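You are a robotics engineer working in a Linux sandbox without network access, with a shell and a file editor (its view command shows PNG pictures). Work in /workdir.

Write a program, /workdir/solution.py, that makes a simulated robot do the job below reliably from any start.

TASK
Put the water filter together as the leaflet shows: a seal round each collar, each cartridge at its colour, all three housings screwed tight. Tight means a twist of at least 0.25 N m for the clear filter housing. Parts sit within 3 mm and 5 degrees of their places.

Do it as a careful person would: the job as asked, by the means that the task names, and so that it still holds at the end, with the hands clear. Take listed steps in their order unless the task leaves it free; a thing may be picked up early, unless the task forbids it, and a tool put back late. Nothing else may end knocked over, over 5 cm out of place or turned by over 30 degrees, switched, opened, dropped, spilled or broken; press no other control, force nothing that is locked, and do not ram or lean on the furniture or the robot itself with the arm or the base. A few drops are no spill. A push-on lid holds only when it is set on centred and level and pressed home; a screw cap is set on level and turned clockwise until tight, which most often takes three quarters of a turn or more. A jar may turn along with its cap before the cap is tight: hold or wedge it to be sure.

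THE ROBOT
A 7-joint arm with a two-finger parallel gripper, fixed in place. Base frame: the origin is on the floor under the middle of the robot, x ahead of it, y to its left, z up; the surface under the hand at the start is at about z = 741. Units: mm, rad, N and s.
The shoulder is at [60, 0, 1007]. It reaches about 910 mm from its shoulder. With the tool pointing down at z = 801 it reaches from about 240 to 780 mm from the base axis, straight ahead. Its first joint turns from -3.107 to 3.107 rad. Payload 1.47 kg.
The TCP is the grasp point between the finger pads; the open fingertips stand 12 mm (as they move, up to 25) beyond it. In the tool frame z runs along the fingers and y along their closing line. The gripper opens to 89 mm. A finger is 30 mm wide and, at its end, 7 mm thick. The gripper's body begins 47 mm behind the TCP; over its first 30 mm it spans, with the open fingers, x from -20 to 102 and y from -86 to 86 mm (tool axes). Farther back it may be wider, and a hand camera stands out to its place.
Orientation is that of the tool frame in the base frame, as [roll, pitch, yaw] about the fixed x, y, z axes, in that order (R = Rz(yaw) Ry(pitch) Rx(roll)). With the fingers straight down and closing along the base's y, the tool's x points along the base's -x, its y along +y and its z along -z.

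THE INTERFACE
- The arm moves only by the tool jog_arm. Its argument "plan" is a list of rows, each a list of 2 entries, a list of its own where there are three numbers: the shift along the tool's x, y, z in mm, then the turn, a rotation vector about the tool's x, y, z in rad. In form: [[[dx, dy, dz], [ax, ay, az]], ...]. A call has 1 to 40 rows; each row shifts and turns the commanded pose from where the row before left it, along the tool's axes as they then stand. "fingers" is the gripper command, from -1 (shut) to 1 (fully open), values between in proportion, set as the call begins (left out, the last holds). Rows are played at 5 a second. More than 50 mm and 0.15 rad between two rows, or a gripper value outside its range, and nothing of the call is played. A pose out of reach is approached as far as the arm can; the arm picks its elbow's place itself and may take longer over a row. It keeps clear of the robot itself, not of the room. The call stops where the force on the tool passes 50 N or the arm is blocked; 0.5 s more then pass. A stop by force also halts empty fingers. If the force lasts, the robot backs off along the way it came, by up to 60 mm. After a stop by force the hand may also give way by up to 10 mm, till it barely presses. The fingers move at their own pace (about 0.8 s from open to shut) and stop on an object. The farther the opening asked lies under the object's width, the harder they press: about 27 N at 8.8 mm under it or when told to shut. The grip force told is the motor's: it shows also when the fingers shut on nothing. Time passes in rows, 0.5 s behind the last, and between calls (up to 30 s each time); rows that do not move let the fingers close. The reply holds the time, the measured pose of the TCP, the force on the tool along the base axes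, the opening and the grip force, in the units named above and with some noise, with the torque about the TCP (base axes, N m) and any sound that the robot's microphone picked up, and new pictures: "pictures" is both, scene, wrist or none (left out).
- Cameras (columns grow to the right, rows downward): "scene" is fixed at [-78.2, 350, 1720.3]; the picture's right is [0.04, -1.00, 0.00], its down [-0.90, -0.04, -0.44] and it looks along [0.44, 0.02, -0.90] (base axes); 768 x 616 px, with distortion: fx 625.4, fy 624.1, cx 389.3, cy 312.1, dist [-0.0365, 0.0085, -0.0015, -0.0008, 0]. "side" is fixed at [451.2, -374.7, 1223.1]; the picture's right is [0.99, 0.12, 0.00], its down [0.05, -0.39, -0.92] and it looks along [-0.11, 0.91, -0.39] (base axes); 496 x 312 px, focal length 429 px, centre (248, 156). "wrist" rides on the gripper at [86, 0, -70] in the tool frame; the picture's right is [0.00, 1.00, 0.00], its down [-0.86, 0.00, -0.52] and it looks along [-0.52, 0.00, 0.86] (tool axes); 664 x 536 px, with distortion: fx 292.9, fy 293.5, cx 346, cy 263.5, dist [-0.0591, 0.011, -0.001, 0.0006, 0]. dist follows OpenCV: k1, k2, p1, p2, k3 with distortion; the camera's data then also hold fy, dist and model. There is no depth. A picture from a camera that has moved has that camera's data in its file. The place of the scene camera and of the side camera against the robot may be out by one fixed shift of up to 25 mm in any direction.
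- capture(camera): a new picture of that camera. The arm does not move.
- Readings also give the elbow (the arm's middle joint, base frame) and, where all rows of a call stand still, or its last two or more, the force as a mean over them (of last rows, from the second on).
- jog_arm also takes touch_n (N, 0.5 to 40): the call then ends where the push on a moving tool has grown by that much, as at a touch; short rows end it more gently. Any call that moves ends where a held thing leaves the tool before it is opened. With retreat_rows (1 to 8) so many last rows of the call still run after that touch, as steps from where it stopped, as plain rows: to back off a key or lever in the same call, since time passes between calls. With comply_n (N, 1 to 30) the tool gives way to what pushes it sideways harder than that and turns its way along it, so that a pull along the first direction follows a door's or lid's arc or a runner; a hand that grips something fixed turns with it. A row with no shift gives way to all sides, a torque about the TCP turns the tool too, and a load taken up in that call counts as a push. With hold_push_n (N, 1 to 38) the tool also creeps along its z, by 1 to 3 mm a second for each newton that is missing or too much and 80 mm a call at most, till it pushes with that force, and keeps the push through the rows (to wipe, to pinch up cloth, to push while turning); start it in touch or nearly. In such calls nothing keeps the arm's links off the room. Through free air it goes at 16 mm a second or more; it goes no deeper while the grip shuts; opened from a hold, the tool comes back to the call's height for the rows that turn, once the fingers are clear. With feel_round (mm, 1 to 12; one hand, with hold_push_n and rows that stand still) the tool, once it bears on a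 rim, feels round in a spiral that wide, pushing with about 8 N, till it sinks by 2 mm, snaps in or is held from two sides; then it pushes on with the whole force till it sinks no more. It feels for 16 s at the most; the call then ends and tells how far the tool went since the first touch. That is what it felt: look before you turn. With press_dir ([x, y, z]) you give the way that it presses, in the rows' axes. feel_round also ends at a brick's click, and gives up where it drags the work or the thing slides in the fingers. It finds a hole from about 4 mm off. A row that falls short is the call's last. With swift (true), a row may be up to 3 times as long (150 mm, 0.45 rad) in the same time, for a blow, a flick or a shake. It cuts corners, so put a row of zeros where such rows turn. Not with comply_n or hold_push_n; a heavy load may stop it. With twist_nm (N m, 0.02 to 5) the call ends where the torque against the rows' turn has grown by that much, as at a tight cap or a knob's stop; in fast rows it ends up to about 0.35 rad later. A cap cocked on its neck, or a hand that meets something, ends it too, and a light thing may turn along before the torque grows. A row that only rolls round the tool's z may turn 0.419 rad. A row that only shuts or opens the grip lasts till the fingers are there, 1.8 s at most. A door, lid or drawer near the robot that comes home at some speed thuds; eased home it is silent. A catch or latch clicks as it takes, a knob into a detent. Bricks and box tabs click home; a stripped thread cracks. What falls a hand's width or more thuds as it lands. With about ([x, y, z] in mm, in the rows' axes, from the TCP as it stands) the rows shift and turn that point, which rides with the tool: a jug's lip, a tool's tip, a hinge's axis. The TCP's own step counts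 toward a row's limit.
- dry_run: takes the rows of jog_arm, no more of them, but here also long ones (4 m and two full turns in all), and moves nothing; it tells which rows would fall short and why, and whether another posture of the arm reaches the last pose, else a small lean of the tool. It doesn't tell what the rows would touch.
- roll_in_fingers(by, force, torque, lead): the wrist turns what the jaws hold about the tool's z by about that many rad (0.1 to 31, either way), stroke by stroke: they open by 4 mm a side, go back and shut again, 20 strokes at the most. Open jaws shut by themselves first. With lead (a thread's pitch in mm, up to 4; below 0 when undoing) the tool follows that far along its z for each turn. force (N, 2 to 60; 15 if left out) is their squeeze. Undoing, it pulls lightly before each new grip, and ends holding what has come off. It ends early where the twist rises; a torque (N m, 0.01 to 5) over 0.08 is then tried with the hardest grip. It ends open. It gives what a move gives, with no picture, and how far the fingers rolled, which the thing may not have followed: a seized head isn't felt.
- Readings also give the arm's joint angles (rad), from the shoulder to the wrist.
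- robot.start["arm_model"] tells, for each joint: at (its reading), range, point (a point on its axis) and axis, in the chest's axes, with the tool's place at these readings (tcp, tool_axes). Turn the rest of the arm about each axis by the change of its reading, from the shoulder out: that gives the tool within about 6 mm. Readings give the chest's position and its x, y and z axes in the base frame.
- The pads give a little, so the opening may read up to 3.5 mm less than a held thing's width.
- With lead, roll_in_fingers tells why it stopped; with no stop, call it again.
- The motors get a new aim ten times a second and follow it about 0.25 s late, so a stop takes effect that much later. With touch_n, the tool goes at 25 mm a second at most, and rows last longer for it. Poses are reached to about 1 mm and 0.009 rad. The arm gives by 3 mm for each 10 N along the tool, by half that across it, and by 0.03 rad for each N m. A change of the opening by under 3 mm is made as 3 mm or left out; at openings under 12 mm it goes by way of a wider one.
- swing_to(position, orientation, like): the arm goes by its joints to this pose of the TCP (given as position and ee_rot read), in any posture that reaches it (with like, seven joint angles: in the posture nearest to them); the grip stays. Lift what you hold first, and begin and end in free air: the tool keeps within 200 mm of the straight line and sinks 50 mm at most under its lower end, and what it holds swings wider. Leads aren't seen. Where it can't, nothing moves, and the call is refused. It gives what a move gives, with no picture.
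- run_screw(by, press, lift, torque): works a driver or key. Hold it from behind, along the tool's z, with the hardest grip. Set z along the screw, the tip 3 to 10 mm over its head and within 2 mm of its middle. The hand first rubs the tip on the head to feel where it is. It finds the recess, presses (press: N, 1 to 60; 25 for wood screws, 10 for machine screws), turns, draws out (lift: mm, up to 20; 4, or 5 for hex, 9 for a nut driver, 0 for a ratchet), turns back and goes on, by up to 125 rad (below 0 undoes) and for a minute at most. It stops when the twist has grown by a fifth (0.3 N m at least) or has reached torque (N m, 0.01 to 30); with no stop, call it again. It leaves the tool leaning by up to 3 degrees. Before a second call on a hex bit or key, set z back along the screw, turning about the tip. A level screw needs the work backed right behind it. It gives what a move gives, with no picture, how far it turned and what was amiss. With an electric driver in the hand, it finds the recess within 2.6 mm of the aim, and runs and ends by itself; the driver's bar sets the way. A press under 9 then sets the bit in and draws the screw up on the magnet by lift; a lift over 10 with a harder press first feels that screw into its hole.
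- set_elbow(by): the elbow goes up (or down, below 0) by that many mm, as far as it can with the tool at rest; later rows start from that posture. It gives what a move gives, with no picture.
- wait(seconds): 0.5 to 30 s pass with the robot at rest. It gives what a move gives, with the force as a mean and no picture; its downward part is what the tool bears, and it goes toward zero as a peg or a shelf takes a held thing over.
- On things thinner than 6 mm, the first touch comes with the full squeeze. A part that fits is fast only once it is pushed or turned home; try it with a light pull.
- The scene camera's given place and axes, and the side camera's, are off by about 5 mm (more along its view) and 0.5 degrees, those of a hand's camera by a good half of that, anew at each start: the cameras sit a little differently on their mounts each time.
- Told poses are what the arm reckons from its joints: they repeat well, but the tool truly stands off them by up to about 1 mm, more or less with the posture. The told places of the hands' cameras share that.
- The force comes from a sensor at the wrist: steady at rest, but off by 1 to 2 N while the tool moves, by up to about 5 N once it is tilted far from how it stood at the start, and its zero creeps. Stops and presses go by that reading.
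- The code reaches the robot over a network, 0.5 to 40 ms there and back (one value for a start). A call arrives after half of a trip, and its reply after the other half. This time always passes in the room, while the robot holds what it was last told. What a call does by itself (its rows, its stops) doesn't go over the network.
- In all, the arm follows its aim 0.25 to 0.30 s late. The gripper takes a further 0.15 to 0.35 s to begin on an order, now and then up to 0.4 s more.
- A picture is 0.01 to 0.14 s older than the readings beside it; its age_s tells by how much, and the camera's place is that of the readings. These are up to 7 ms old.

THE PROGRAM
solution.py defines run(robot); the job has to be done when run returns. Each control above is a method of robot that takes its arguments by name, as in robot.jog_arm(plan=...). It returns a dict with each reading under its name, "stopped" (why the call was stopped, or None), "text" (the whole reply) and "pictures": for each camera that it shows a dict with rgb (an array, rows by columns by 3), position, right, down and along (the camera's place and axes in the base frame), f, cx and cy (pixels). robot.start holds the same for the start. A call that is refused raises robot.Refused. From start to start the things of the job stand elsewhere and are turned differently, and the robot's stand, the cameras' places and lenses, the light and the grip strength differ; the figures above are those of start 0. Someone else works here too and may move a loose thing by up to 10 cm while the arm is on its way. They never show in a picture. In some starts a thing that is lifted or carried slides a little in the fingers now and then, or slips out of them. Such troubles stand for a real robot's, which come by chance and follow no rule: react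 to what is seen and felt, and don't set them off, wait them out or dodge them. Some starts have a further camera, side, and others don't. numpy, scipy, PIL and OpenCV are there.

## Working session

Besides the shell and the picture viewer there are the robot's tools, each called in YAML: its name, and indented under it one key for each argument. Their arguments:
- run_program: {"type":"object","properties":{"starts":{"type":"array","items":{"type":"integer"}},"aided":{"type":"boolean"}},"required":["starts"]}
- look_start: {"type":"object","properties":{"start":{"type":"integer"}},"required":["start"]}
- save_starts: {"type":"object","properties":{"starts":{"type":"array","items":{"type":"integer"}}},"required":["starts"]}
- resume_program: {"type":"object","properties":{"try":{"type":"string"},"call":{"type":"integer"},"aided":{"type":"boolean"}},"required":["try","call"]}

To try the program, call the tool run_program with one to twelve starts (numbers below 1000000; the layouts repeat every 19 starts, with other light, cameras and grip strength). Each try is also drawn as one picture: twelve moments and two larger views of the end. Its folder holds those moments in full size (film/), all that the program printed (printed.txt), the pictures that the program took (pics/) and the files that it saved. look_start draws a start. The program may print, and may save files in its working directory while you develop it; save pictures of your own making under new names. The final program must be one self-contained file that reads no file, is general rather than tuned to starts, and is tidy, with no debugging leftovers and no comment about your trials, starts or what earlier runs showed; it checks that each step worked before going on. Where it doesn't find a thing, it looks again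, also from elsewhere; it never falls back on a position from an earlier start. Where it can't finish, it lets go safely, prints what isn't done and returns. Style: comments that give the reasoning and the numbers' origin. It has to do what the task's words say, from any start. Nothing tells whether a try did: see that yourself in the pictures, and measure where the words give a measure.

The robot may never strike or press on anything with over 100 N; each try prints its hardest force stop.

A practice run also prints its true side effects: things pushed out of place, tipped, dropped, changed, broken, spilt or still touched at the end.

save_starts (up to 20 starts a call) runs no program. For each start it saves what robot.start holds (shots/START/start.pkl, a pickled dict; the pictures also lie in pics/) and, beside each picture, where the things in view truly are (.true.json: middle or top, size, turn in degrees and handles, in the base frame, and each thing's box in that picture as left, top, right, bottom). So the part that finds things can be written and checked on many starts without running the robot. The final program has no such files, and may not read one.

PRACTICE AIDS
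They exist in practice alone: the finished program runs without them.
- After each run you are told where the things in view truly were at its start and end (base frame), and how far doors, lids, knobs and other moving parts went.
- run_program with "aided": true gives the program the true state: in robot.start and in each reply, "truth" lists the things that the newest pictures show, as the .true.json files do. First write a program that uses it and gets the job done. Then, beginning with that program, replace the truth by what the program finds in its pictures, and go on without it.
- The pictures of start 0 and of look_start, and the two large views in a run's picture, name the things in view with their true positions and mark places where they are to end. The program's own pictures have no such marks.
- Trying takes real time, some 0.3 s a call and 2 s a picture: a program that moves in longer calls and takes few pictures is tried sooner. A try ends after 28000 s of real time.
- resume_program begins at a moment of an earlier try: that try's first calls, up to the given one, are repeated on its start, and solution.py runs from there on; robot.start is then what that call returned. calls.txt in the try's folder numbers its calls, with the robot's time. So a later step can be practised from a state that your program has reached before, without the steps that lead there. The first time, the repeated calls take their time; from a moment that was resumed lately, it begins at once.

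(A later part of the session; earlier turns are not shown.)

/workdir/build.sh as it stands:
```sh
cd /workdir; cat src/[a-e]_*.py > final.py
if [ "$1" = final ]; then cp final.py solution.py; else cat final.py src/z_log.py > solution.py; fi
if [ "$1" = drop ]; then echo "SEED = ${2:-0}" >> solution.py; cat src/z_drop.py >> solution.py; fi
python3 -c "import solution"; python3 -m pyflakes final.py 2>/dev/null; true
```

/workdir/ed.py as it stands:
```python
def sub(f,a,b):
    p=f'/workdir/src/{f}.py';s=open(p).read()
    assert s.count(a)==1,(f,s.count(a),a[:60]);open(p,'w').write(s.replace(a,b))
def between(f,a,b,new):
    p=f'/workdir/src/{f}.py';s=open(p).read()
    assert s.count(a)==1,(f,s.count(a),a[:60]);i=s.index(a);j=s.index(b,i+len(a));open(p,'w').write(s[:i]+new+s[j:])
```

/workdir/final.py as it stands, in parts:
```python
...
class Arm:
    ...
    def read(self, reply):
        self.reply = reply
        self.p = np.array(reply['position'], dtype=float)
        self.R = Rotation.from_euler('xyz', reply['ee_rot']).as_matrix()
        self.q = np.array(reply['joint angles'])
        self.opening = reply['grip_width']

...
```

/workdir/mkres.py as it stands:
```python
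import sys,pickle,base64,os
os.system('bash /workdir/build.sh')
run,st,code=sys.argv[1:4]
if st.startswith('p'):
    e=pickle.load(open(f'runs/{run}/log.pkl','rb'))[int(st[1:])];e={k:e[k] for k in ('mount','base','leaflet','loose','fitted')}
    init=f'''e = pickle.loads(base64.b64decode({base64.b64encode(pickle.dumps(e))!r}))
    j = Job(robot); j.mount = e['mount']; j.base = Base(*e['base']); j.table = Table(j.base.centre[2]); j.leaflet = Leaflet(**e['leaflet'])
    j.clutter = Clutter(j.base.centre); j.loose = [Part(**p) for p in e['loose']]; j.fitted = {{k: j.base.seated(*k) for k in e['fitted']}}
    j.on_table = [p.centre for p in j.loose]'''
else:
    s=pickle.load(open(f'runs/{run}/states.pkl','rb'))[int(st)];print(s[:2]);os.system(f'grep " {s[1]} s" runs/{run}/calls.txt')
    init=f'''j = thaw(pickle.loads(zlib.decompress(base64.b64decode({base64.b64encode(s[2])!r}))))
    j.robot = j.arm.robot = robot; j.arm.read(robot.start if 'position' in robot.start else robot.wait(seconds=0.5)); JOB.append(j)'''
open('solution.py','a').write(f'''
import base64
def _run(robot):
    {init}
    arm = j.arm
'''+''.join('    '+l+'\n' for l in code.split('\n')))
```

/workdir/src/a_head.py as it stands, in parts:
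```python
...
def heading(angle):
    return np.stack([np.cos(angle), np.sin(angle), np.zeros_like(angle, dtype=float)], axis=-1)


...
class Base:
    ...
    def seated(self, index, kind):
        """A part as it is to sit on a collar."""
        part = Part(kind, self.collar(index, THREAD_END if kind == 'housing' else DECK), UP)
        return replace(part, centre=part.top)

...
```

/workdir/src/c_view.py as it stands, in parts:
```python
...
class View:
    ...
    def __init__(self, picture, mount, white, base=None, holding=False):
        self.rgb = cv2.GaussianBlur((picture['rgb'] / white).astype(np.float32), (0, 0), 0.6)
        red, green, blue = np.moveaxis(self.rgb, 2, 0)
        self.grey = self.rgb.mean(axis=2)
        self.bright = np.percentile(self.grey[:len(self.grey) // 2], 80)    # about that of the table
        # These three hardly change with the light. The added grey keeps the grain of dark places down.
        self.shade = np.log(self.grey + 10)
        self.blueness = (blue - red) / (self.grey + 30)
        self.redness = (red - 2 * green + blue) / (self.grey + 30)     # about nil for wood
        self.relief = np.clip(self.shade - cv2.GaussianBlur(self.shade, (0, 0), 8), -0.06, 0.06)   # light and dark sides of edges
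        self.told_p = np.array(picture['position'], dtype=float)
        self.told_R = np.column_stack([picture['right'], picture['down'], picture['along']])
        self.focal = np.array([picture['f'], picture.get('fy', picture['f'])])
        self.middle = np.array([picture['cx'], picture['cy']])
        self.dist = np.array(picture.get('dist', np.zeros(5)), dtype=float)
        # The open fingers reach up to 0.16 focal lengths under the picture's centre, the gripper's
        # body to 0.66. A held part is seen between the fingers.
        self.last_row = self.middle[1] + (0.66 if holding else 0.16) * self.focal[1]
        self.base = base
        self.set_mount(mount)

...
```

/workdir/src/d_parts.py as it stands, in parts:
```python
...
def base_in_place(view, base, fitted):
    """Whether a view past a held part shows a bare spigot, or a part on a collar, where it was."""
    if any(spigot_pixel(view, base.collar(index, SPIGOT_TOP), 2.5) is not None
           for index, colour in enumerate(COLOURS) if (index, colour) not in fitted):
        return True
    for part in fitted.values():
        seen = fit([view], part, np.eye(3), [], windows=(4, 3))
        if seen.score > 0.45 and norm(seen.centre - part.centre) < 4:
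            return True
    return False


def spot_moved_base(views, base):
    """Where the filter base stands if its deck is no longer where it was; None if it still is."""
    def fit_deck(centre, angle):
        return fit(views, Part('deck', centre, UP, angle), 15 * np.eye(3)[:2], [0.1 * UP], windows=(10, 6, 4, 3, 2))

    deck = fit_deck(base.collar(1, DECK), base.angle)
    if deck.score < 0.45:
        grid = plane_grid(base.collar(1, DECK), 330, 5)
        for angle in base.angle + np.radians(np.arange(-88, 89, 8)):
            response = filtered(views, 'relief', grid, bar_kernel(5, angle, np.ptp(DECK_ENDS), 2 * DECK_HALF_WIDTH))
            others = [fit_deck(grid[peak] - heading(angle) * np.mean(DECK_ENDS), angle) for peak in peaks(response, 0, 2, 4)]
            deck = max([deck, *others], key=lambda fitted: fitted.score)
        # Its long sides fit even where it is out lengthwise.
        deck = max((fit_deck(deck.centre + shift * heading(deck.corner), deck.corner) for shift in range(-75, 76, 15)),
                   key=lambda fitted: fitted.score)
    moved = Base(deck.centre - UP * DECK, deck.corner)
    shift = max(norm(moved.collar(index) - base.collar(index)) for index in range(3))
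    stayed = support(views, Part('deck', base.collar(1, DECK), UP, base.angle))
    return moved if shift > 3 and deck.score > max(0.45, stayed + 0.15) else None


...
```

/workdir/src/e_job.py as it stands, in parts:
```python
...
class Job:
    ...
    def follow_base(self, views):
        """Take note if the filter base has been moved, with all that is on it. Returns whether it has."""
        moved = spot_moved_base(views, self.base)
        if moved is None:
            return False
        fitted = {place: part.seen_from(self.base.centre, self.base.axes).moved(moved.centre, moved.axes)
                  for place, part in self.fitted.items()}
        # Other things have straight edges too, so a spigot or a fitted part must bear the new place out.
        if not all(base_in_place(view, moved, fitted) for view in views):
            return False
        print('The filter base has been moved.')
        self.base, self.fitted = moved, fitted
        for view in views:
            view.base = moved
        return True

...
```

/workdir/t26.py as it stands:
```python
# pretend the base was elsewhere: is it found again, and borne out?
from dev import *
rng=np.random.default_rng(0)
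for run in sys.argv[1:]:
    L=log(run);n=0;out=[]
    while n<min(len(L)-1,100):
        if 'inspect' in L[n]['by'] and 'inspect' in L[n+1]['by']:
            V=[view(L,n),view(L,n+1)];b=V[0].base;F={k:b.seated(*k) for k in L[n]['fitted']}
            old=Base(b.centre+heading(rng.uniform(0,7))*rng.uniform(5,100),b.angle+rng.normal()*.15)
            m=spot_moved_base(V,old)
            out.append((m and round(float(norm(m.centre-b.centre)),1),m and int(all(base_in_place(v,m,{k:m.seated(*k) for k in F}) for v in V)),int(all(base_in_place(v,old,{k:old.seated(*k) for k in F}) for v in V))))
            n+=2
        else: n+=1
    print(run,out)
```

```bash
cd /workdir && python3 - <<'E'
from ed import *
sub('d_parts','def spot_moved_base(views, base):','def spot_moved_base(views, base, fitted):')
sub('d_parts','    if deck.score < 0.45:\n','    if not all(base_in_place(view, base, fitted) for view in views):\n')
sub('d_parts','''            deck = max([deck, *others], key=lambda fitted: fitted.score)
        # Its long sides fit even where it is out lengthwise.
        deck = max((fit_deck(deck.centre + shift * heading(deck.corner), deck.corner) for shift in range(-75, 76, 15)),
                   key=lambda fitted: fitted.score)
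''','''            deck = max([deck, *others], key=lambda other: other.score)
''')
sub('d_parts','"""Whether a view past a held part shows a bare spigot, or a part on a collar, where it was."""','"""Whether a view shows a bare spigot, or a part on a collar, where it should be."""')
sub('e_job','spot_moved_base(views, self.base)','spot_moved_base(views, self.base, self.fitted)')
sub('c_view','''        self.relief = np.clip(self.shade - cv2.GaussianBlur(self.shade, (0, 0), 8), -0.06, 0.06)   # light and dark sides of edges
''','''        # The light and the dark side of each edge, faint ones counting as much as strong ones.
        self.relief = np.clip(self.shade - cv2.GaussianBlur(self.shade, (0, 0), 8), -0.06, 0.06)
''')
t=open('t26.py').read().replace('spot_moved_base(V,old)','spot_moved_base(V,old,{k:old.seated(*k) for k in F})');open('t26.py','w').write(t)
E
time python3 t26.py 041_start43 034_start5 038_start44; python3 mkres.py 041_start40 5 "work(j,(2,'seal'),4)" && python3 -c "import solution"
```

```text
041_start43 [(0.5, 1, 0), (0.8, 1, 0), (0.2, 1, 0), (0.7, 1, 0), (0.7, 1, 0), (0.8, 1, 0), (1.5, 1, 0), (1.1, 1, 0), (1.1, 1, 0), (0.7, 1, 0), (0.9, 1, 0), (1.0, 1, 0)]
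034_start5 [(0.6, 1, 0), (0.7, 1, 0), (1.0, 1, 0), (1.1, 1, 0), (0.6, 1, 0), (1.1, 1, 0), (0.9, 1, 0), (0.6, 1, 0), (1.0, 1, 0), (1.3, 1, 0)]
038_start44 [(1.0, 1, 0), (0.8, 1, 0), (115.9, 0, 0), (0.5, 1, 0), (1.5, 1, 0), (0.8, 1, 0), (1.0, 1, 0), (0.9, 1, 0), (3.1, 1, 0), (None, None, 1), (0.9, 1, 0), (0.7, 1, 0)]
157 266.0 s jog_arm
158 266.0 s capture
((2, 'seal'), 266.0)
real	0m30.849s
user	0m30.789s
sys	0m0.170s
```

```bash
cd /workdir && python3 - <<'E'
from ed import *
sub('d_parts','    if not all(base_in_place(view, base, fitted) for view in views):\n','    if deck.score < 0.45 or not all(base_in_place(view, base, fitted) for view in views):\n')
E
python3 mkres.py 041_start40 5 "work(j,(2,'seal'),4)" && python3 -c "import solution"
```

```text
157 266.0 s jog_arm
158 266.0 s capture
((2, 'seal'), 266.0)
```

resume_program:
  try: "041_start40"
  call: 157
  aided: true

```text
start 40: the program ran to its end; ended at 296 s after 22 calls; force stops 0; side effects: none; picture: runs/042_start40/film.png
truly, at the start (base frame, mm): water filter base middle [442.0, 482.0, 807.0], turned -40.0 degrees; red seal ring middle [234.0, 420.0, 758.0], turned -27.0 degrees; white filter cartridge middle [589.0, 307.0, 799.0], turned 50.0 degrees; red seal ring middle [309.0, 381.0, 758.0], turned -27.0 degrees; black filter cartridge middle [474.0, 294.0, 799.0], turned 34.0 degrees; red seal ring middle [385.0, 342.0, 758.0], turned -27.0 degrees; orange filter cartridge middle [739.0, 463.0, 799.0], turned 119.0 degrees; clear filter housing middle [85.0, 588.0, 773.0], turned 150.0 degrees; clear filter housing middle [193.0, 603.0, 773.0], turned -88.0 degrees; clear filter housing middle [218.0, 786.0, 773.0], turned 28.0 degrees
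truly, at the end (base frame, mm): water filter base middle [442.0, 483.0, 807.0], turned -40.0 degrees; red seal ring middle [360.0, 551.0, 784.0], turned -38.0 degrees; white filter cartridge middle [589.0, 307.0, 799.0], turned 50.0 degrees; red seal ring middle [489.0, 443.0, 784.0], turned 63.0 degrees; black filter cartridge middle [474.0, 294.0, 799.0], turned 34.0 degrees; red seal ring middle [424.0, 496.0, 784.0], turned -28.0 degrees; orange filter cartridge middle [739.0, 463.0, 799.0], turned 119.0 degrees; clear filter housing middle [85.0, 588.0, 773.0], turned 150.0 degrees; clear filter housing middle [193.0, 603.0, 773.0], turned -88.0 degrees; clear filter housing middle [218.0, 786.0, 773.0], turned 28.0 degrees; seal rest middle [309.0, 381.0, 750.0], turned -27.0 degrees; water filter leaflet middle [545.0, 708.0, 876.0], turned -40.0 degrees
[6] twists []
```

```bash
cd /workdir && cat build.sh && cp -r src src_bak6 && bash build.sh && wc -l solution.py src/*.py && python3 -c "import ast;ast.parse(open('solution.py').read())"
```

```text
cd /workdir; cat src/[a-e]_*.py > final.py
if [ "$1" = final ]; then cp final.py solution.py; else cat final.py src/z_log.py > solution.py; fi
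if [ "$1" = drop ]; then echo "SEED = ${2:-0}" >> solution.py; cat src/z_drop.py >> solution.py; fi
python3 -c "import solution"; python3 -m pyflakes final.py 2>/dev/null; true
  2046 solution.py
   255 src/a_head.py
   328 src/b_arm.py
   206 src/c_view.py
   438 src/d_parts.py
   724 src/e_job.py
    20 src/z_drop.py
    95 src/z_log.py
  4112 total
```

```bash
cd /workdir && cat src/a_head.py src/b_arm.py
```

```text
"""Put the water filter together: three seals, then three cartridges, then three housings.

The hand camera finds everything. The three spigots of the filter base serve as its
calibration target, which also gives the height of the table. Each part is looked for afresh
before it is taken, and each collar is looked at again after a part has gone onto it.

Units are mm, rad, N and N m. Positions are in the robot's base frame unless said otherwise.
"""
from collections import Counter
from contextlib import suppress
from dataclasses import dataclass, replace
from itertools import product

import cv2
import numpy as np
from scipy.optimize import least_squares
from scipy.spatial import ConvexHull
from scipy.spatial.transform import Rotation

# ---------------------------------------------------------------------------------------------
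# The kit, as measured. Heights count from the table.
# ---------------------------------------------------------------------------------------------
TABLE_GUESS = 741.0         # from the robot's description; only starts the search for the base
DECK = 38.0                 # top of the filter base, on which seals and cartridges sit
DECK_ENDS = (-134.3, 164.3)  # inlet end and tap end, from the middle collar
DECK_HALF_WIDTH = 52.2
COLLAR_PITCH = 85.0
COLLAR_RADIUS = 23.5
COLLAR_TOP = 53.0
SPIGOT_TOP = 60.0
TAP_TOP, SPOUT_MOUTH = 126.0, 70.0
COLOURS = ('white', 'black', 'orange')  # from inlet to tap, as leaflet and labels have it

SEAL_RADIUS = 27.0          # to the middle of its cord
SEAL_CORD = 4.0
REST_TOP = 12.0             # the wooden bar on which the seals come
STANDING_HEIGHTS = (0.0, REST_TOP, DECK, COLLAR_TOP)    # on which a part that slipped may come to stand

CARTRIDGE_LENGTH, CARTRIDGE_RADIUS = 110.0, 19.4
BORE_RADIUS = 8.1           # the hole through a cartridge

HOUSING_LENGTH, HOUSING_RADIUS = 139.0, 29.0
CAP_HEIGHT = 16.0           # the blue hexagon on top of a housing
CAP_FLATS = 34.8
CAP_RADIUS = CAP_FLATS / np.sqrt(3)
THREAD_START = 50.0         # height of a housing's mouth when it is set on the collar
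THREAD_END = DECK + SEAL_CORD  # and when it has been screwed down onto its seal

LEAFLET_WIDTH, LEAFLET_DEPTH, LEAFLET_TOP = 420.0, 193.0, 265.0
LEAFLET_LEAN = np.radians(30)

UP = np.array([0.0, 0.0, 1.0])


class Trouble(Exception):
    """A step did not go as planned; the caller looks again and tries anew."""


# ---------------------------------------------------------------------------------------------
# Geometry. All helpers take single values as well as arrays of them.
# ---------------------------------------------------------------------------------------------
def norm(v):
    return np.linalg.norm(v, axis=-1)


def unit(v):
    return v / np.maximum(norm(v), 1e-9)[..., None]


def dot(a, b):
    return np.sum(a * b, axis=-1)


def level(v):
    return v * np.array([1.0, 1.0, 0.0])


def heading(angle):
    return np.stack([np.cos(angle), np.sin(angle), np.zeros_like(angle, dtype=float)], axis=-1)


def bearing(v):
    return np.arctan2(v[..., 1], v[..., 0])


def wrap(angle, period=2 * np.pi):
    return (angle + period / 2) % period - period / 2


def turns(count):
    """So many angles, evenly spread round the circle."""
    return np.arange(count) * 2 * np.pi / count


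def rotation(axis, angle=1.0):
    return Rotation.from_rotvec(axis * np.asarray(angle)[..., None]).as_matrix()


def rotvec(R):
    return Rotation.from_matrix(R).as_rotvec()


def shortest_turn(a, b):
    """The least rotation that takes direction a to direction b."""
    axis = np.cross(a, b)
    return rotation(unit(axis), np.arctan2(norm(axis), dot(a, b)))


def pointing_down(angle):
    """Tool axes with the fingers straight down and the camera's side (x) at this bearing."""
    x = heading(angle)
    return np.stack([x, np.cross(-UP, x), np.broadcast_to(-UP, x.shape)], axis=-1)


def across_axis(axis):
    """Two directions square to an axis and to each other; the first of them is level."""
    first = np.cross(UP, axis)
    first = unit(np.where(norm(first)[..., None] < 1e-6, [1.0, 0.0, 0.0], first))
    return first, np.cross(axis, first)


def combinations(*choices):
    """Every combination of the choices, as one array for each of them."""
    return np.array(list(product(*choices)), dtype=float).T


def outside_by(*excess):
    """Signed distance to a convex body, from how far a point lies beyond each of its faces."""
    excess = np.stack(excess, axis=-1)
    return norm(np.maximum(excess, 0)) + np.minimum(excess.max(axis=-1), 0)


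# ---------------------------------------------------------------------------------------------
# The things on the table. Each tells its distance from given points, for the planner.
# ---------------------------------------------------------------------------------------------
def name_of(kind):
    return f'{kind} cartridge' if kind in COLOURS else kind


@dataclass(eq=False)
class Part:
    kind: str               # 'seal', 'housing', the colour of a cartridge, or the base's 'deck'
    centre: np.ndarray
    axis: np.ndarray        # towards the end that is to be on top
    corner: float = 0.0     # how it is turned about that axis; for a housing, where a corner points
    score: float = 1.0      # how well the pictures bore it out

    @property
    def name(self):
        return name_of(self.kind)

    @property
    def radius(self):
        return {'seal': SEAL_RADIUS + SEAL_CORD / 2, 'housing': HOUSING_RADIUS}.get(self.kind, CARTRIDGE_RADIUS)

    @property
    def length(self):
        return {'seal': SEAL_CORD, 'housing': HOUSING_LENGTH}.get(self.kind, CARTRIDGE_LENGTH)

    @property
    def top(self):
        return self.centre + self.axis * self.length / 2

    @property
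    def foot(self):
        return self.centre - self.axis * self.length / 2

    @property
    def lying(self):
        return abs(self.axis[2]) < 0.5

    @property
    def tilt(self):
        return np.arccos(min(1.0, abs(self.axis[2])))

    def moved(self, p, R):
        """The part, given in a frame at p with axes R, in the frame above."""
        corner = R @ ([np.cos(self.corner), np.sin(self.corner)] @ np.array(across_axis(self.axis)))
        return replace(self, centre=p + R @ self.centre, axis=R @ self.axis,
                       corner=bearing(across_axis(R @ self.axis) @ corner))

    def seen_from(self, p, R):
        return self.moved(-R.T @ p, R.T)

    def surface(self):
        a, b = across_axis(self.axis)
        angle, height = combinations(turns(10), np.linspace(-0.5, 0.5, 5) * self.length)[..., None]
        return self.centre + height * self.axis + self.radius * (np.cos(angle) * a + np.sin(angle) * b)

    def distance(self, points):
        offset = points - self.centre
        along = offset @ self.axis
        return outside_by(abs(along) - self.length / 2,
                          norm(offset - along[..., None] * self.axis) - self.radius)


@dataclass(eq=False)
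class Base:
    centre: np.ndarray      # on the table, under the middle collar
    angle: float            # bearing from the inlet to the tap

    @property
    def axes(self):
        return rotation(UP, self.angle)

    def collar(self, index, height=0.0):
        return self.centre + heading(self.angle) * (index - 1) * COLLAR_PITCH + UP * height

    def nearest_collar(self, point):
        """Its index, and the level way from its axis to the point."""
        index = int(np.clip(round((point - self.centre) @ heading(self.angle) / COLLAR_PITCH) + 1, 0, 2))
        return index, level(point - self.collar(index))

    def seated(self, index, kind):
        """A part as it is to sit on a collar."""
        part = Part(kind, self.collar(index, THREAD_END if kind == 'housing' else DECK), UP)
        return replace(part, centre=part.top)

    def distance(self, points):
        x, y, z = np.moveaxis((points - self.centre) @ self.axes, -1, 0)
        deck = outside_by(DECK_ENDS[0] - x, x - DECK_ENDS[1], abs(y) - DECK_HALF_WIDTH, z - DECK)
        # The tap rises 146 mm along and 28 mm across, and arcs out to 198 mm.
        post = outside_by(abs(x - 146) - 11, abs(y - 28) - 12, z - TAP_TOP)
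        spout = outside_by(abs(x - 170) - 35, abs(y - 28) - 12, z - TAP_TOP, SPOUT_MOUTH - z)
        off_axis = np.hypot(np.minimum(abs(x), abs(abs(x) - COLLAR_PITCH)), y)
        collars = outside_by(off_axis - COLLAR_RADIUS, z - COLLAR_TOP)
        spigots = outside_by(off_axis - BORE_RADIUS, z - SPIGOT_TOP)
        return np.min([deck, post, spout, collars, spigots], axis=0)


@dataclass(eq=False)
class Leaflet:
    foot: np.ndarray        # middle of its front edge on the table
    angle: float            # bearing in which it leans back

    def distance(self, points):
        x, y, z = np.moveaxis((points - self.foot) @ rotation(UP, self.angle), -1, 0)
        return outside_by(z * np.sin(LEAFLET_LEAN) - x * np.cos(LEAFLET_LEAN), x - LEAFLET_DEPTH,
                          abs(y) - LEAFLET_WIDTH / 2, z - LEAFLET_TOP) - 4    # it is found to about 4 mm


@dataclass(eq=False)
class Table:
    z: float
    known: list             # points known to be on it, as things were seen resting there

    def overhang(self, points):
        """How far points may be beyond its edge. It is convex, so what lies between known points is on it."""
        sides = ConvexHull(np.array(self.known)[:, :2]).equations
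        return (points[:, :2] @ sides[:, :2].T + sides[:, 2]).max(axis=1)

    def distance(self, points):
        return points[..., 2] - self.z


# ---------------------------------------------------------------------------------------------
# The arm
# ---------------------------------------------------------------------------------------------
FULL_OPENING = 89.0
STILL = [[0, 0, 0], [0, 0, 0]]


def finger_reach(opening):
    """How far the fingertips stand beyond the TCP; they swing forward as they close."""
    return np.interp(opening, [24, 38, 50, 58, 66, 75, 89], [25.5, 24, 22.6, 21.3, 19.8, 17.4, 12])


def hand_points(opening):
    """Points on fingers, gripper body and camera, in the tool frame."""
    points = []
    # A finger is 30 mm wide; it is 7 mm thick at its end and swells towards the knuckle.
    for (back, thick), x, side in product([(0, 7), (12, 9), (24, 13), (36, 20), (48, 32), (60, 41), (72, 41)],
                                          [-15, 0, 15], [-1, 1]):
        points += [[x, side * (opening / 2 + y), finger_reach(opening) - back] for y in (0, thick)]
    points += product([-20, 0, 20], [-40, -20, 0, 20, 40], [-47])
    points += product([-38, 0, 38], [-55, -28, 0, 28, 55], [-77, -110])
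    camera = [(102, -58), (84, -69), (66, -80), (116, -80), (80, -104), (58, -110)]
    points += [[x, y, z] for (x, z), y in product(camera, [-22, 0, 22])]
    return np.array(points, dtype=float)


class Kinematics:
    """The arm's model from robot.start, worked for many postures at once."""

    LEVER = 300.0           # mm that weigh as much as one radian

    def __init__(self, start):
        model = start['arm_model']
        chest, axes = np.array(start['chest position']), np.array(start['chest axes'])
        self.at = np.array(model['at'])
        self.low, self.high = np.array(model['range']).T
        self.points = np.array(model['point']) @ axes + chest
        self.axes = unit(np.array(model['axis']) @ axes)
        self.tcp = np.array(model['tcp']) @ axes + chest
        self.tool = (np.array(model['tool_axes']) @ axes).T
        self.shoulder = self.points[0]

    def forward(self, q):
        """TCP, tool axes, and a point and the axis of each joint."""
        steps = rotation((self.axes * (q - self.at)[..., None]).reshape(-1, 3)).reshape(-1, 7, 3, 3)
        R, shift = np.tile(np.eye(3), (len(q), 1, 1)), np.zeros((len(q), 3))
        points, axes = np.empty((2, len(q), 7, 3))
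        for j in range(7):
            points[:, j], axes[:, j] = R @ self.points[j] + shift, R @ self.axes[j]
            R = R @ steps[:, j]
            shift = points[:, j] - R @ self.points[j]
        return R @ self.tcp + shift, R @ self.tool, points, axes

    def step(self, q, p, R, elbow_up=False):
        """One damped least-squares step towards the poses, and the error before it in mm."""
        tcp, tool, points, axes = self.forward(q)
        error = np.hstack([(p - tcp) / self.LEVER, rotvec(R @ tool.transpose(0, 2, 1))])
        effect = np.concatenate([np.cross(axes, tcp[:, None] - points) / self.LEVER, axes], axis=2)
        if elbow_up:
            effect[:, 2] = 0
        normal = effect.transpose(0, 2, 1) @ effect + 3e-4 * np.eye(6)
        change = (effect @ np.linalg.solve(normal, error[..., None]))[..., 0]
        return q + change / np.maximum(1, abs(change).max(axis=1) / 0.5)[:, None], norm(error) * self.LEVER

    def solve(self, p, R):
        """Postures with the elbow up for these poses, and how awkward each is (inf: no good)."""
        q = np.tile([0.0, 0.3, 0.0, 1.7, 0.0, 1.1, 0.0], (len(p), 1))
        q[:, 0] = bearing(p - 150 * R[:, :, 2] - self.shoulder)
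        tool = self.forward(q)[1]
        tool = shortest_turn(tool[:, :, 2], R[:, :, 2]) @ tool
        q[:, 6] = np.arctan2(dot(R[:, :, 0], tool[:, :, 1]), dot(R[:, :, 0], tool[:, :, 0]))
        for _ in range(16):
            q, error = self.step(q, p, R, elbow_up=True)
        q[:, 6] = wrap(q[:, 6])
        slack = self.slack(q)
        return q, np.where((error < 1) & (slack.min(axis=1) > 0), np.exp(-slack / 0.25).sum(axis=1), np.inf)

    def slack(self, q):
        """Room (rad) to the joints' ends, to the mast that stands behind the arm, and to the three
        postures in which the arm locks up: elbow straight, wrist straight, and wrist over the shoulder."""
        ends = np.minimum(q - self.low, self.high - q).min(axis=1)
        wrist = norm(level(self.forward(q)[2][:, 5] - self.shoulder))
        return np.column_stack([ends - 0.2, 1.8 - abs(q[:, 0]),
                                q[:, 3] - 0.55, q[:, 5] - 0.35, (wrist - 190) / self.LEVER])

    def follow(self, q, poses):
        """The postures along a path as jog_arm takes it, by the least joint motion; None if it can't."""
        low, high = np.minimum(self.low + 0.06, q - 0.03), np.maximum(self.high - 0.06, q + 0.03)
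        q, postures = q[None], []
        for p, R in poses:
            before = q
            for _ in range(3):
                q, error = self.step(q, p, R)
            if error[0] > 1 or abs(q - before).max() > 0.4 or np.any((q < low) | (q > high)):
                return None
            postures.append(q[0])
        return np.array(postures)


def part_way(start, end, share):
    return start[0] + (end[0] - start[0]) * share, rotation(rotvec(end[1] @ start[1].T), share) @ start[1]


def line(start, end, step=40.0, turn=0.12):
    """Poses at even steps from one pose (left out) to another."""
    count = np.ceil(max(1, norm(end[0] - start[0]) / step, norm(rotvec(end[1] @ start[1].T)) / turn))
    return [part_way(start, end, share) for share in np.arange(1, count + 1) / count]


def way_in(p, R, back):
    """The stations by which the tool comes to these poses along its fingers, from so far back."""
    return [(p - short * R[:, :, 2], R) for short in np.linspace(back, 0, 4)]


class Arm:
    """Moves the tool by poses in the base frame and keeps it, and what it holds, off known things."""

    def __init__(self, robot, table):
        self.robot = robot
        self.table = table
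        self.kinematics = Kinematics(robot.start)
        self.held = None        # the Part in the fingers, in the tool frame
        self.least_width = 0.0  # the opening under which that part must be gone
        self.lost = None        # a part that left the fingers, where it did so
        self.read(robot.start)
        self.aim = self.pose    # the commanded pose, from which the rows of jog_arm count

    def read(self, reply):
        self.reply = reply
        self.p = np.array(reply['position'], dtype=float)
        self.R = Rotation.from_euler('xyz', reply['ee_rot']).as_matrix()
        self.q = np.array(reply['joint angles'])
        self.opening = reply['grip_width']

    @property
    def pose(self):
        return self.p, self.R

    def outward(self, point):
        return unit(level(point - self.kinematics.shoulder))

    def jog(self, rows, **options):
        self.read(self.robot.jog_arm(plan=rows, **options))
        return self.reply['stopped']

    def check_hold(self):
        if self.held and self.opening < self.least_width:
            self.lost, self.held, self.aim = self.held.moved(*self.pose), None, self.pose
            raise Trouble(f'the {self.lost.name} left the fingers')

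    def play(self, poses, **options):
        """Go through the poses. Returns whether something stopped the arm."""
        for first in range(0, len(poses), 40):
            rows = []
            for p, R in poses[first:first + 40]:
                back = self.aim[1].T
                rows.append([(back @ (p - self.aim[0])).tolist(), rotvec(back @ R).tolist()])
                self.aim = (p, R)
            stopped = self.jog(rows, **options)
            # Poses are reached to about 1 mm and 0.01 rad; far more means that a row fell short.
            short = norm(self.p - self.aim[0]) > 7 or norm(rotvec(self.R.T @ self.aim[1])) > 0.05
            if stopped or short:
                self.aim = self.pose
            self.check_hold()
            if stopped:
                return True
            if short:
                raise Trouble('the arm fell short of its aim')
        return False

    def move(self, p, R=None, step=20.0):
        """A straight move through free air."""
        if self.play(line(self.aim, (p, self.aim[1] if R is None else R), step)):
            raise Trouble(f'the arm was stopped: {self.reply["stopped"]}')

    def feel(self, p, R=None, force=4.0, step=4.0):
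        """A slow straight move that ends at a touch. Returns whether it touched."""
        return self.play(line(self.aim, (p, self.aim[1] if R is None else R), step), touch_n=force)

    def back_off(self, way):
        """Draw the fingers back along themselves, but not so far that the elbow goes straight."""
        poses = line(self.aim, (self.aim[0] - way * self.aim[1][:, 2], self.aim[1]), step=5)
        while poses and ((postures := self.kinematics.follow(self.q, poses)) is None or postures[-1, 3] < 0.45):
            poses.pop()
        self.play(poses, touch_n=10)

    def trim(self, point, target):
        """Bring a point of the tool frame onto a target, as nearly as the servos allow."""
        for _ in range(3):
            error = target - (self.p + self.R @ point)
            if norm(level(error)) < 0.5 and abs(error[2]) < 2:
                break
            self.move(self.aim[0] + error * (1.0 if norm(error) > 2 else 0.7))

    def set_opening(self, opening):
        self.jog([STILL] * 2, fingers=float(np.clip(2 * opening / FULL_OPENING - 1, -1, 1)))

    def take(self, part, width, tolerance):
        """Shut the fingers on a part and check by the opening that it is between them."""
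        self.set_opening(0)
        if abs(self.opening - width) > tolerance:
            raise Trouble(f'the fingers shut to {self.opening} mm on the {part.name}, not to {width} mm')
        self.held, self.least_width = part.seen_from(*self.pose), width - tolerance

    def release(self, opening):
        self.held = None
        self.set_opening(opening)

    # Planning ---------------------------------------------------------------------------------
    def gaps(self, p, R, q, opening, things, held=None):
        """Least distance from hand, wrist and held part to each thing: poses by things."""
        local = hand_points(opening)
        if held:
            local = np.vstack([local, held.surface()])
        joints = self.kinematics.forward(q)[2]
        # Flange, wrist and forearm are taken as balls of 60 mm radius.
        balls = np.stack([joints[:, 6], joints[:, 6] - 90 * R[:, :, 2], joints[:, 5],
                          0.7 * joints[:, 5] + 0.3 * joints[:, 3]], axis=1)
        points = p[:, None] + local @ R.transpose(0, 2, 1)
        return np.column_stack([np.minimum(thing.distance(points).min(axis=1),
                                           thing.distance(balls).min(axis=1) - 60) for thing in things])

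    def rank(self, stations, cost, opening, things):
        """Order the ways of doing something, best first, leaving out those that can't be done.

        Each station is a pair of arrays, positions and tool axes, with one entry for each way.
        """
        cost = np.array(cost, dtype=float)
        for p, R in stations:
            ways = np.flatnonzero(np.isfinite(cost))
            if len(ways):
                q, awkward = self.kinematics.solve(p[ways], R[ways])
                gaps = self.gaps(p[ways], R[ways], q, opening, things)
                crowded = np.where(gaps.min(axis=1) > 0.5, 4 * np.exp(-np.maximum(gaps, 0) / 10).sum(axis=1), np.inf)
                # The less the wrist has to turn, the shorter the time for which a load is in the air.
                detour = 0.5 * abs(q[:, 6] - self.q[6]) if self.held else 0
                cost[ways] += (awkward + detour) / len(stations) + crowded
        return [way for way in np.argsort(cost) if np.isfinite(cost[way])]

    def climb(self, pose, height, radius):
        """Poses from this one up to a height: straight up at first, then drawn in to a radius from the shoulder."""
        p, R = pose
        inward = -self.outward(p) * max(0, norm(level(p - self.kinematics.shoulder)) - radius)
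        count = int(1 + (height - p[2] + 2 * norm(inward)) / 25)
        return [(p + (height - p[2]) * share * UP + inward * share ** 3, R) for share in np.linspace(0, 1, count + 1)]

    def routes(self, goal):
        """Paths to a pose: the direct one, then ever higher ones."""
        kinematics, tried = self.kinematics, set()
        # A load is carried gently, and a nearly straight elbow has to turn far for a small step.
        step = 10 if self.q[3] < 0.55 else 22 if self.held else 40
        for rise, radius in product([-np.inf, 0, 50, 100, 150, 220, 300], [np.inf, 620, 520, 420]):
            up, down = (self.climb(end, max(end[0][2], max(self.aim[0][2], goal[0][2]) + rise), radius)
                        for end in (self.aim, goal))
            if (*up[-1][0], *down[-1][0]) in tried:
                continue
            tried.add((*up[-1][0], *down[-1][0]))
            postures = kinematics.follow(self.q, up)
            last, awkward = kinematics.solve(down[-1][0][None], down[-1][1][None])
            if postures is None or np.isinf(awkward[0]):
                continue
            # The tool turns as it does when the joints go evenly from one posture to the other.
            # That way round, the last joint never has to pass its end stop.
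            first, shift = postures[-1], down[-1][0] - up[-1][0]
            count = int(max(2, norm(shift) / step, abs(last - first).max() / 0.1))
            shares = np.arange(1, count)[:, None] / count
            tools = kinematics.forward(first + shares * (last - first))[1]
            path = [self.aim]
            for pose in [*up, *zip(up[-1][0] + shares * shift, tools), *down[::-1]]:
                if not (np.allclose(pose[0], path[-1][0]) and np.allclose(pose[1], path[-1][1])):
                    path += line(path[-1], pose, 48, 0.14)
            yield path

    def travel(self, goal, things, then, margin, overhang):
        """Go to a pose by a clear path from which the poses in `then` can be reached as well.

        A load goes at most `overhang` beyond the table. Returns False, without having moved, if there is no such path.
        """
        onward = [goal]
        for pose in then:
            onward += line(onward[-1], pose)
        for path in self.routes(goal):
            p, R = (np.array(column) for column in zip(*path))
            if self.held:
                beyond = self.table.overhang(p + R @ self.held.centre)
                if beyond.max() > max(0, beyond[0], beyond[-1]) + overhang:
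                    continue
            postures = self.kinematics.follow(self.q, path + onward)
            if postures is None:
                continue
            gaps = self.gaps(p, R, postures[:len(path)], self.opening, things, self.held)
            # Near its ends, the path may come about as close to a thing as those ends are.
            near = [0.7 * gaps[end] - 1 + 0.15 * norm(level(p - p[end]))[:, None] for end in (0, -1)]
            if np.all(gaps > np.minimum(margin, np.minimum(*near) + np.minimum(gaps[0], 0))):
                if self.play(path[1:]):
                    raise Trouble(f'the arm was stopped: {self.reply["stopped"]}')
                # Rows are relative, so small errors add up; in free air the reading puts that right.
                self.aim = part_way(self.aim, self.pose, 0.5)
                return True
        return False

    def go_best(self, stations, cost, opening, things, passed=()):
        """Travel to the first station of the best way, and return that way's number (None: no way).

        The things in `passed` are kept clear of on the journey only: the hand is to work on them.
        """
        ways = self.rank(stations, cost, opening, things)
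        # The best few are much alike, so a spread of the others is tried as well.
        for overhang, margin, way in product([15, np.inf] if self.held else [np.inf], [25, 8],
                                             ways[:6] + ways[6::1 + len(ways) // 12]):
            poses = [(p[way], R[way]) for p, R in stations]
            if self.travel(poses[0], [*things, *passed], poses[1:], margin, overhang):
                return way
        return None

    def raise_elbow(self):
        """Jogging lets the elbow wander sideways; swing it back up. The tool must be in free air."""
        q, awkward = self.kinematics.solve(self.aim[0][None], self.aim[1][None])
        if abs(self.q[2]) < 0.65 or np.isinf(awkward[0]):
            return
        try:
            self.read(self.robot.swing_to(position=self.aim[0].tolist(), like=q[0].tolist(),
                                          orientation=Rotation.from_matrix(self.aim[1]).as_euler('xyz').tolist()))
        except self.robot.Refused:
            return
        self.aim = self.pose
```

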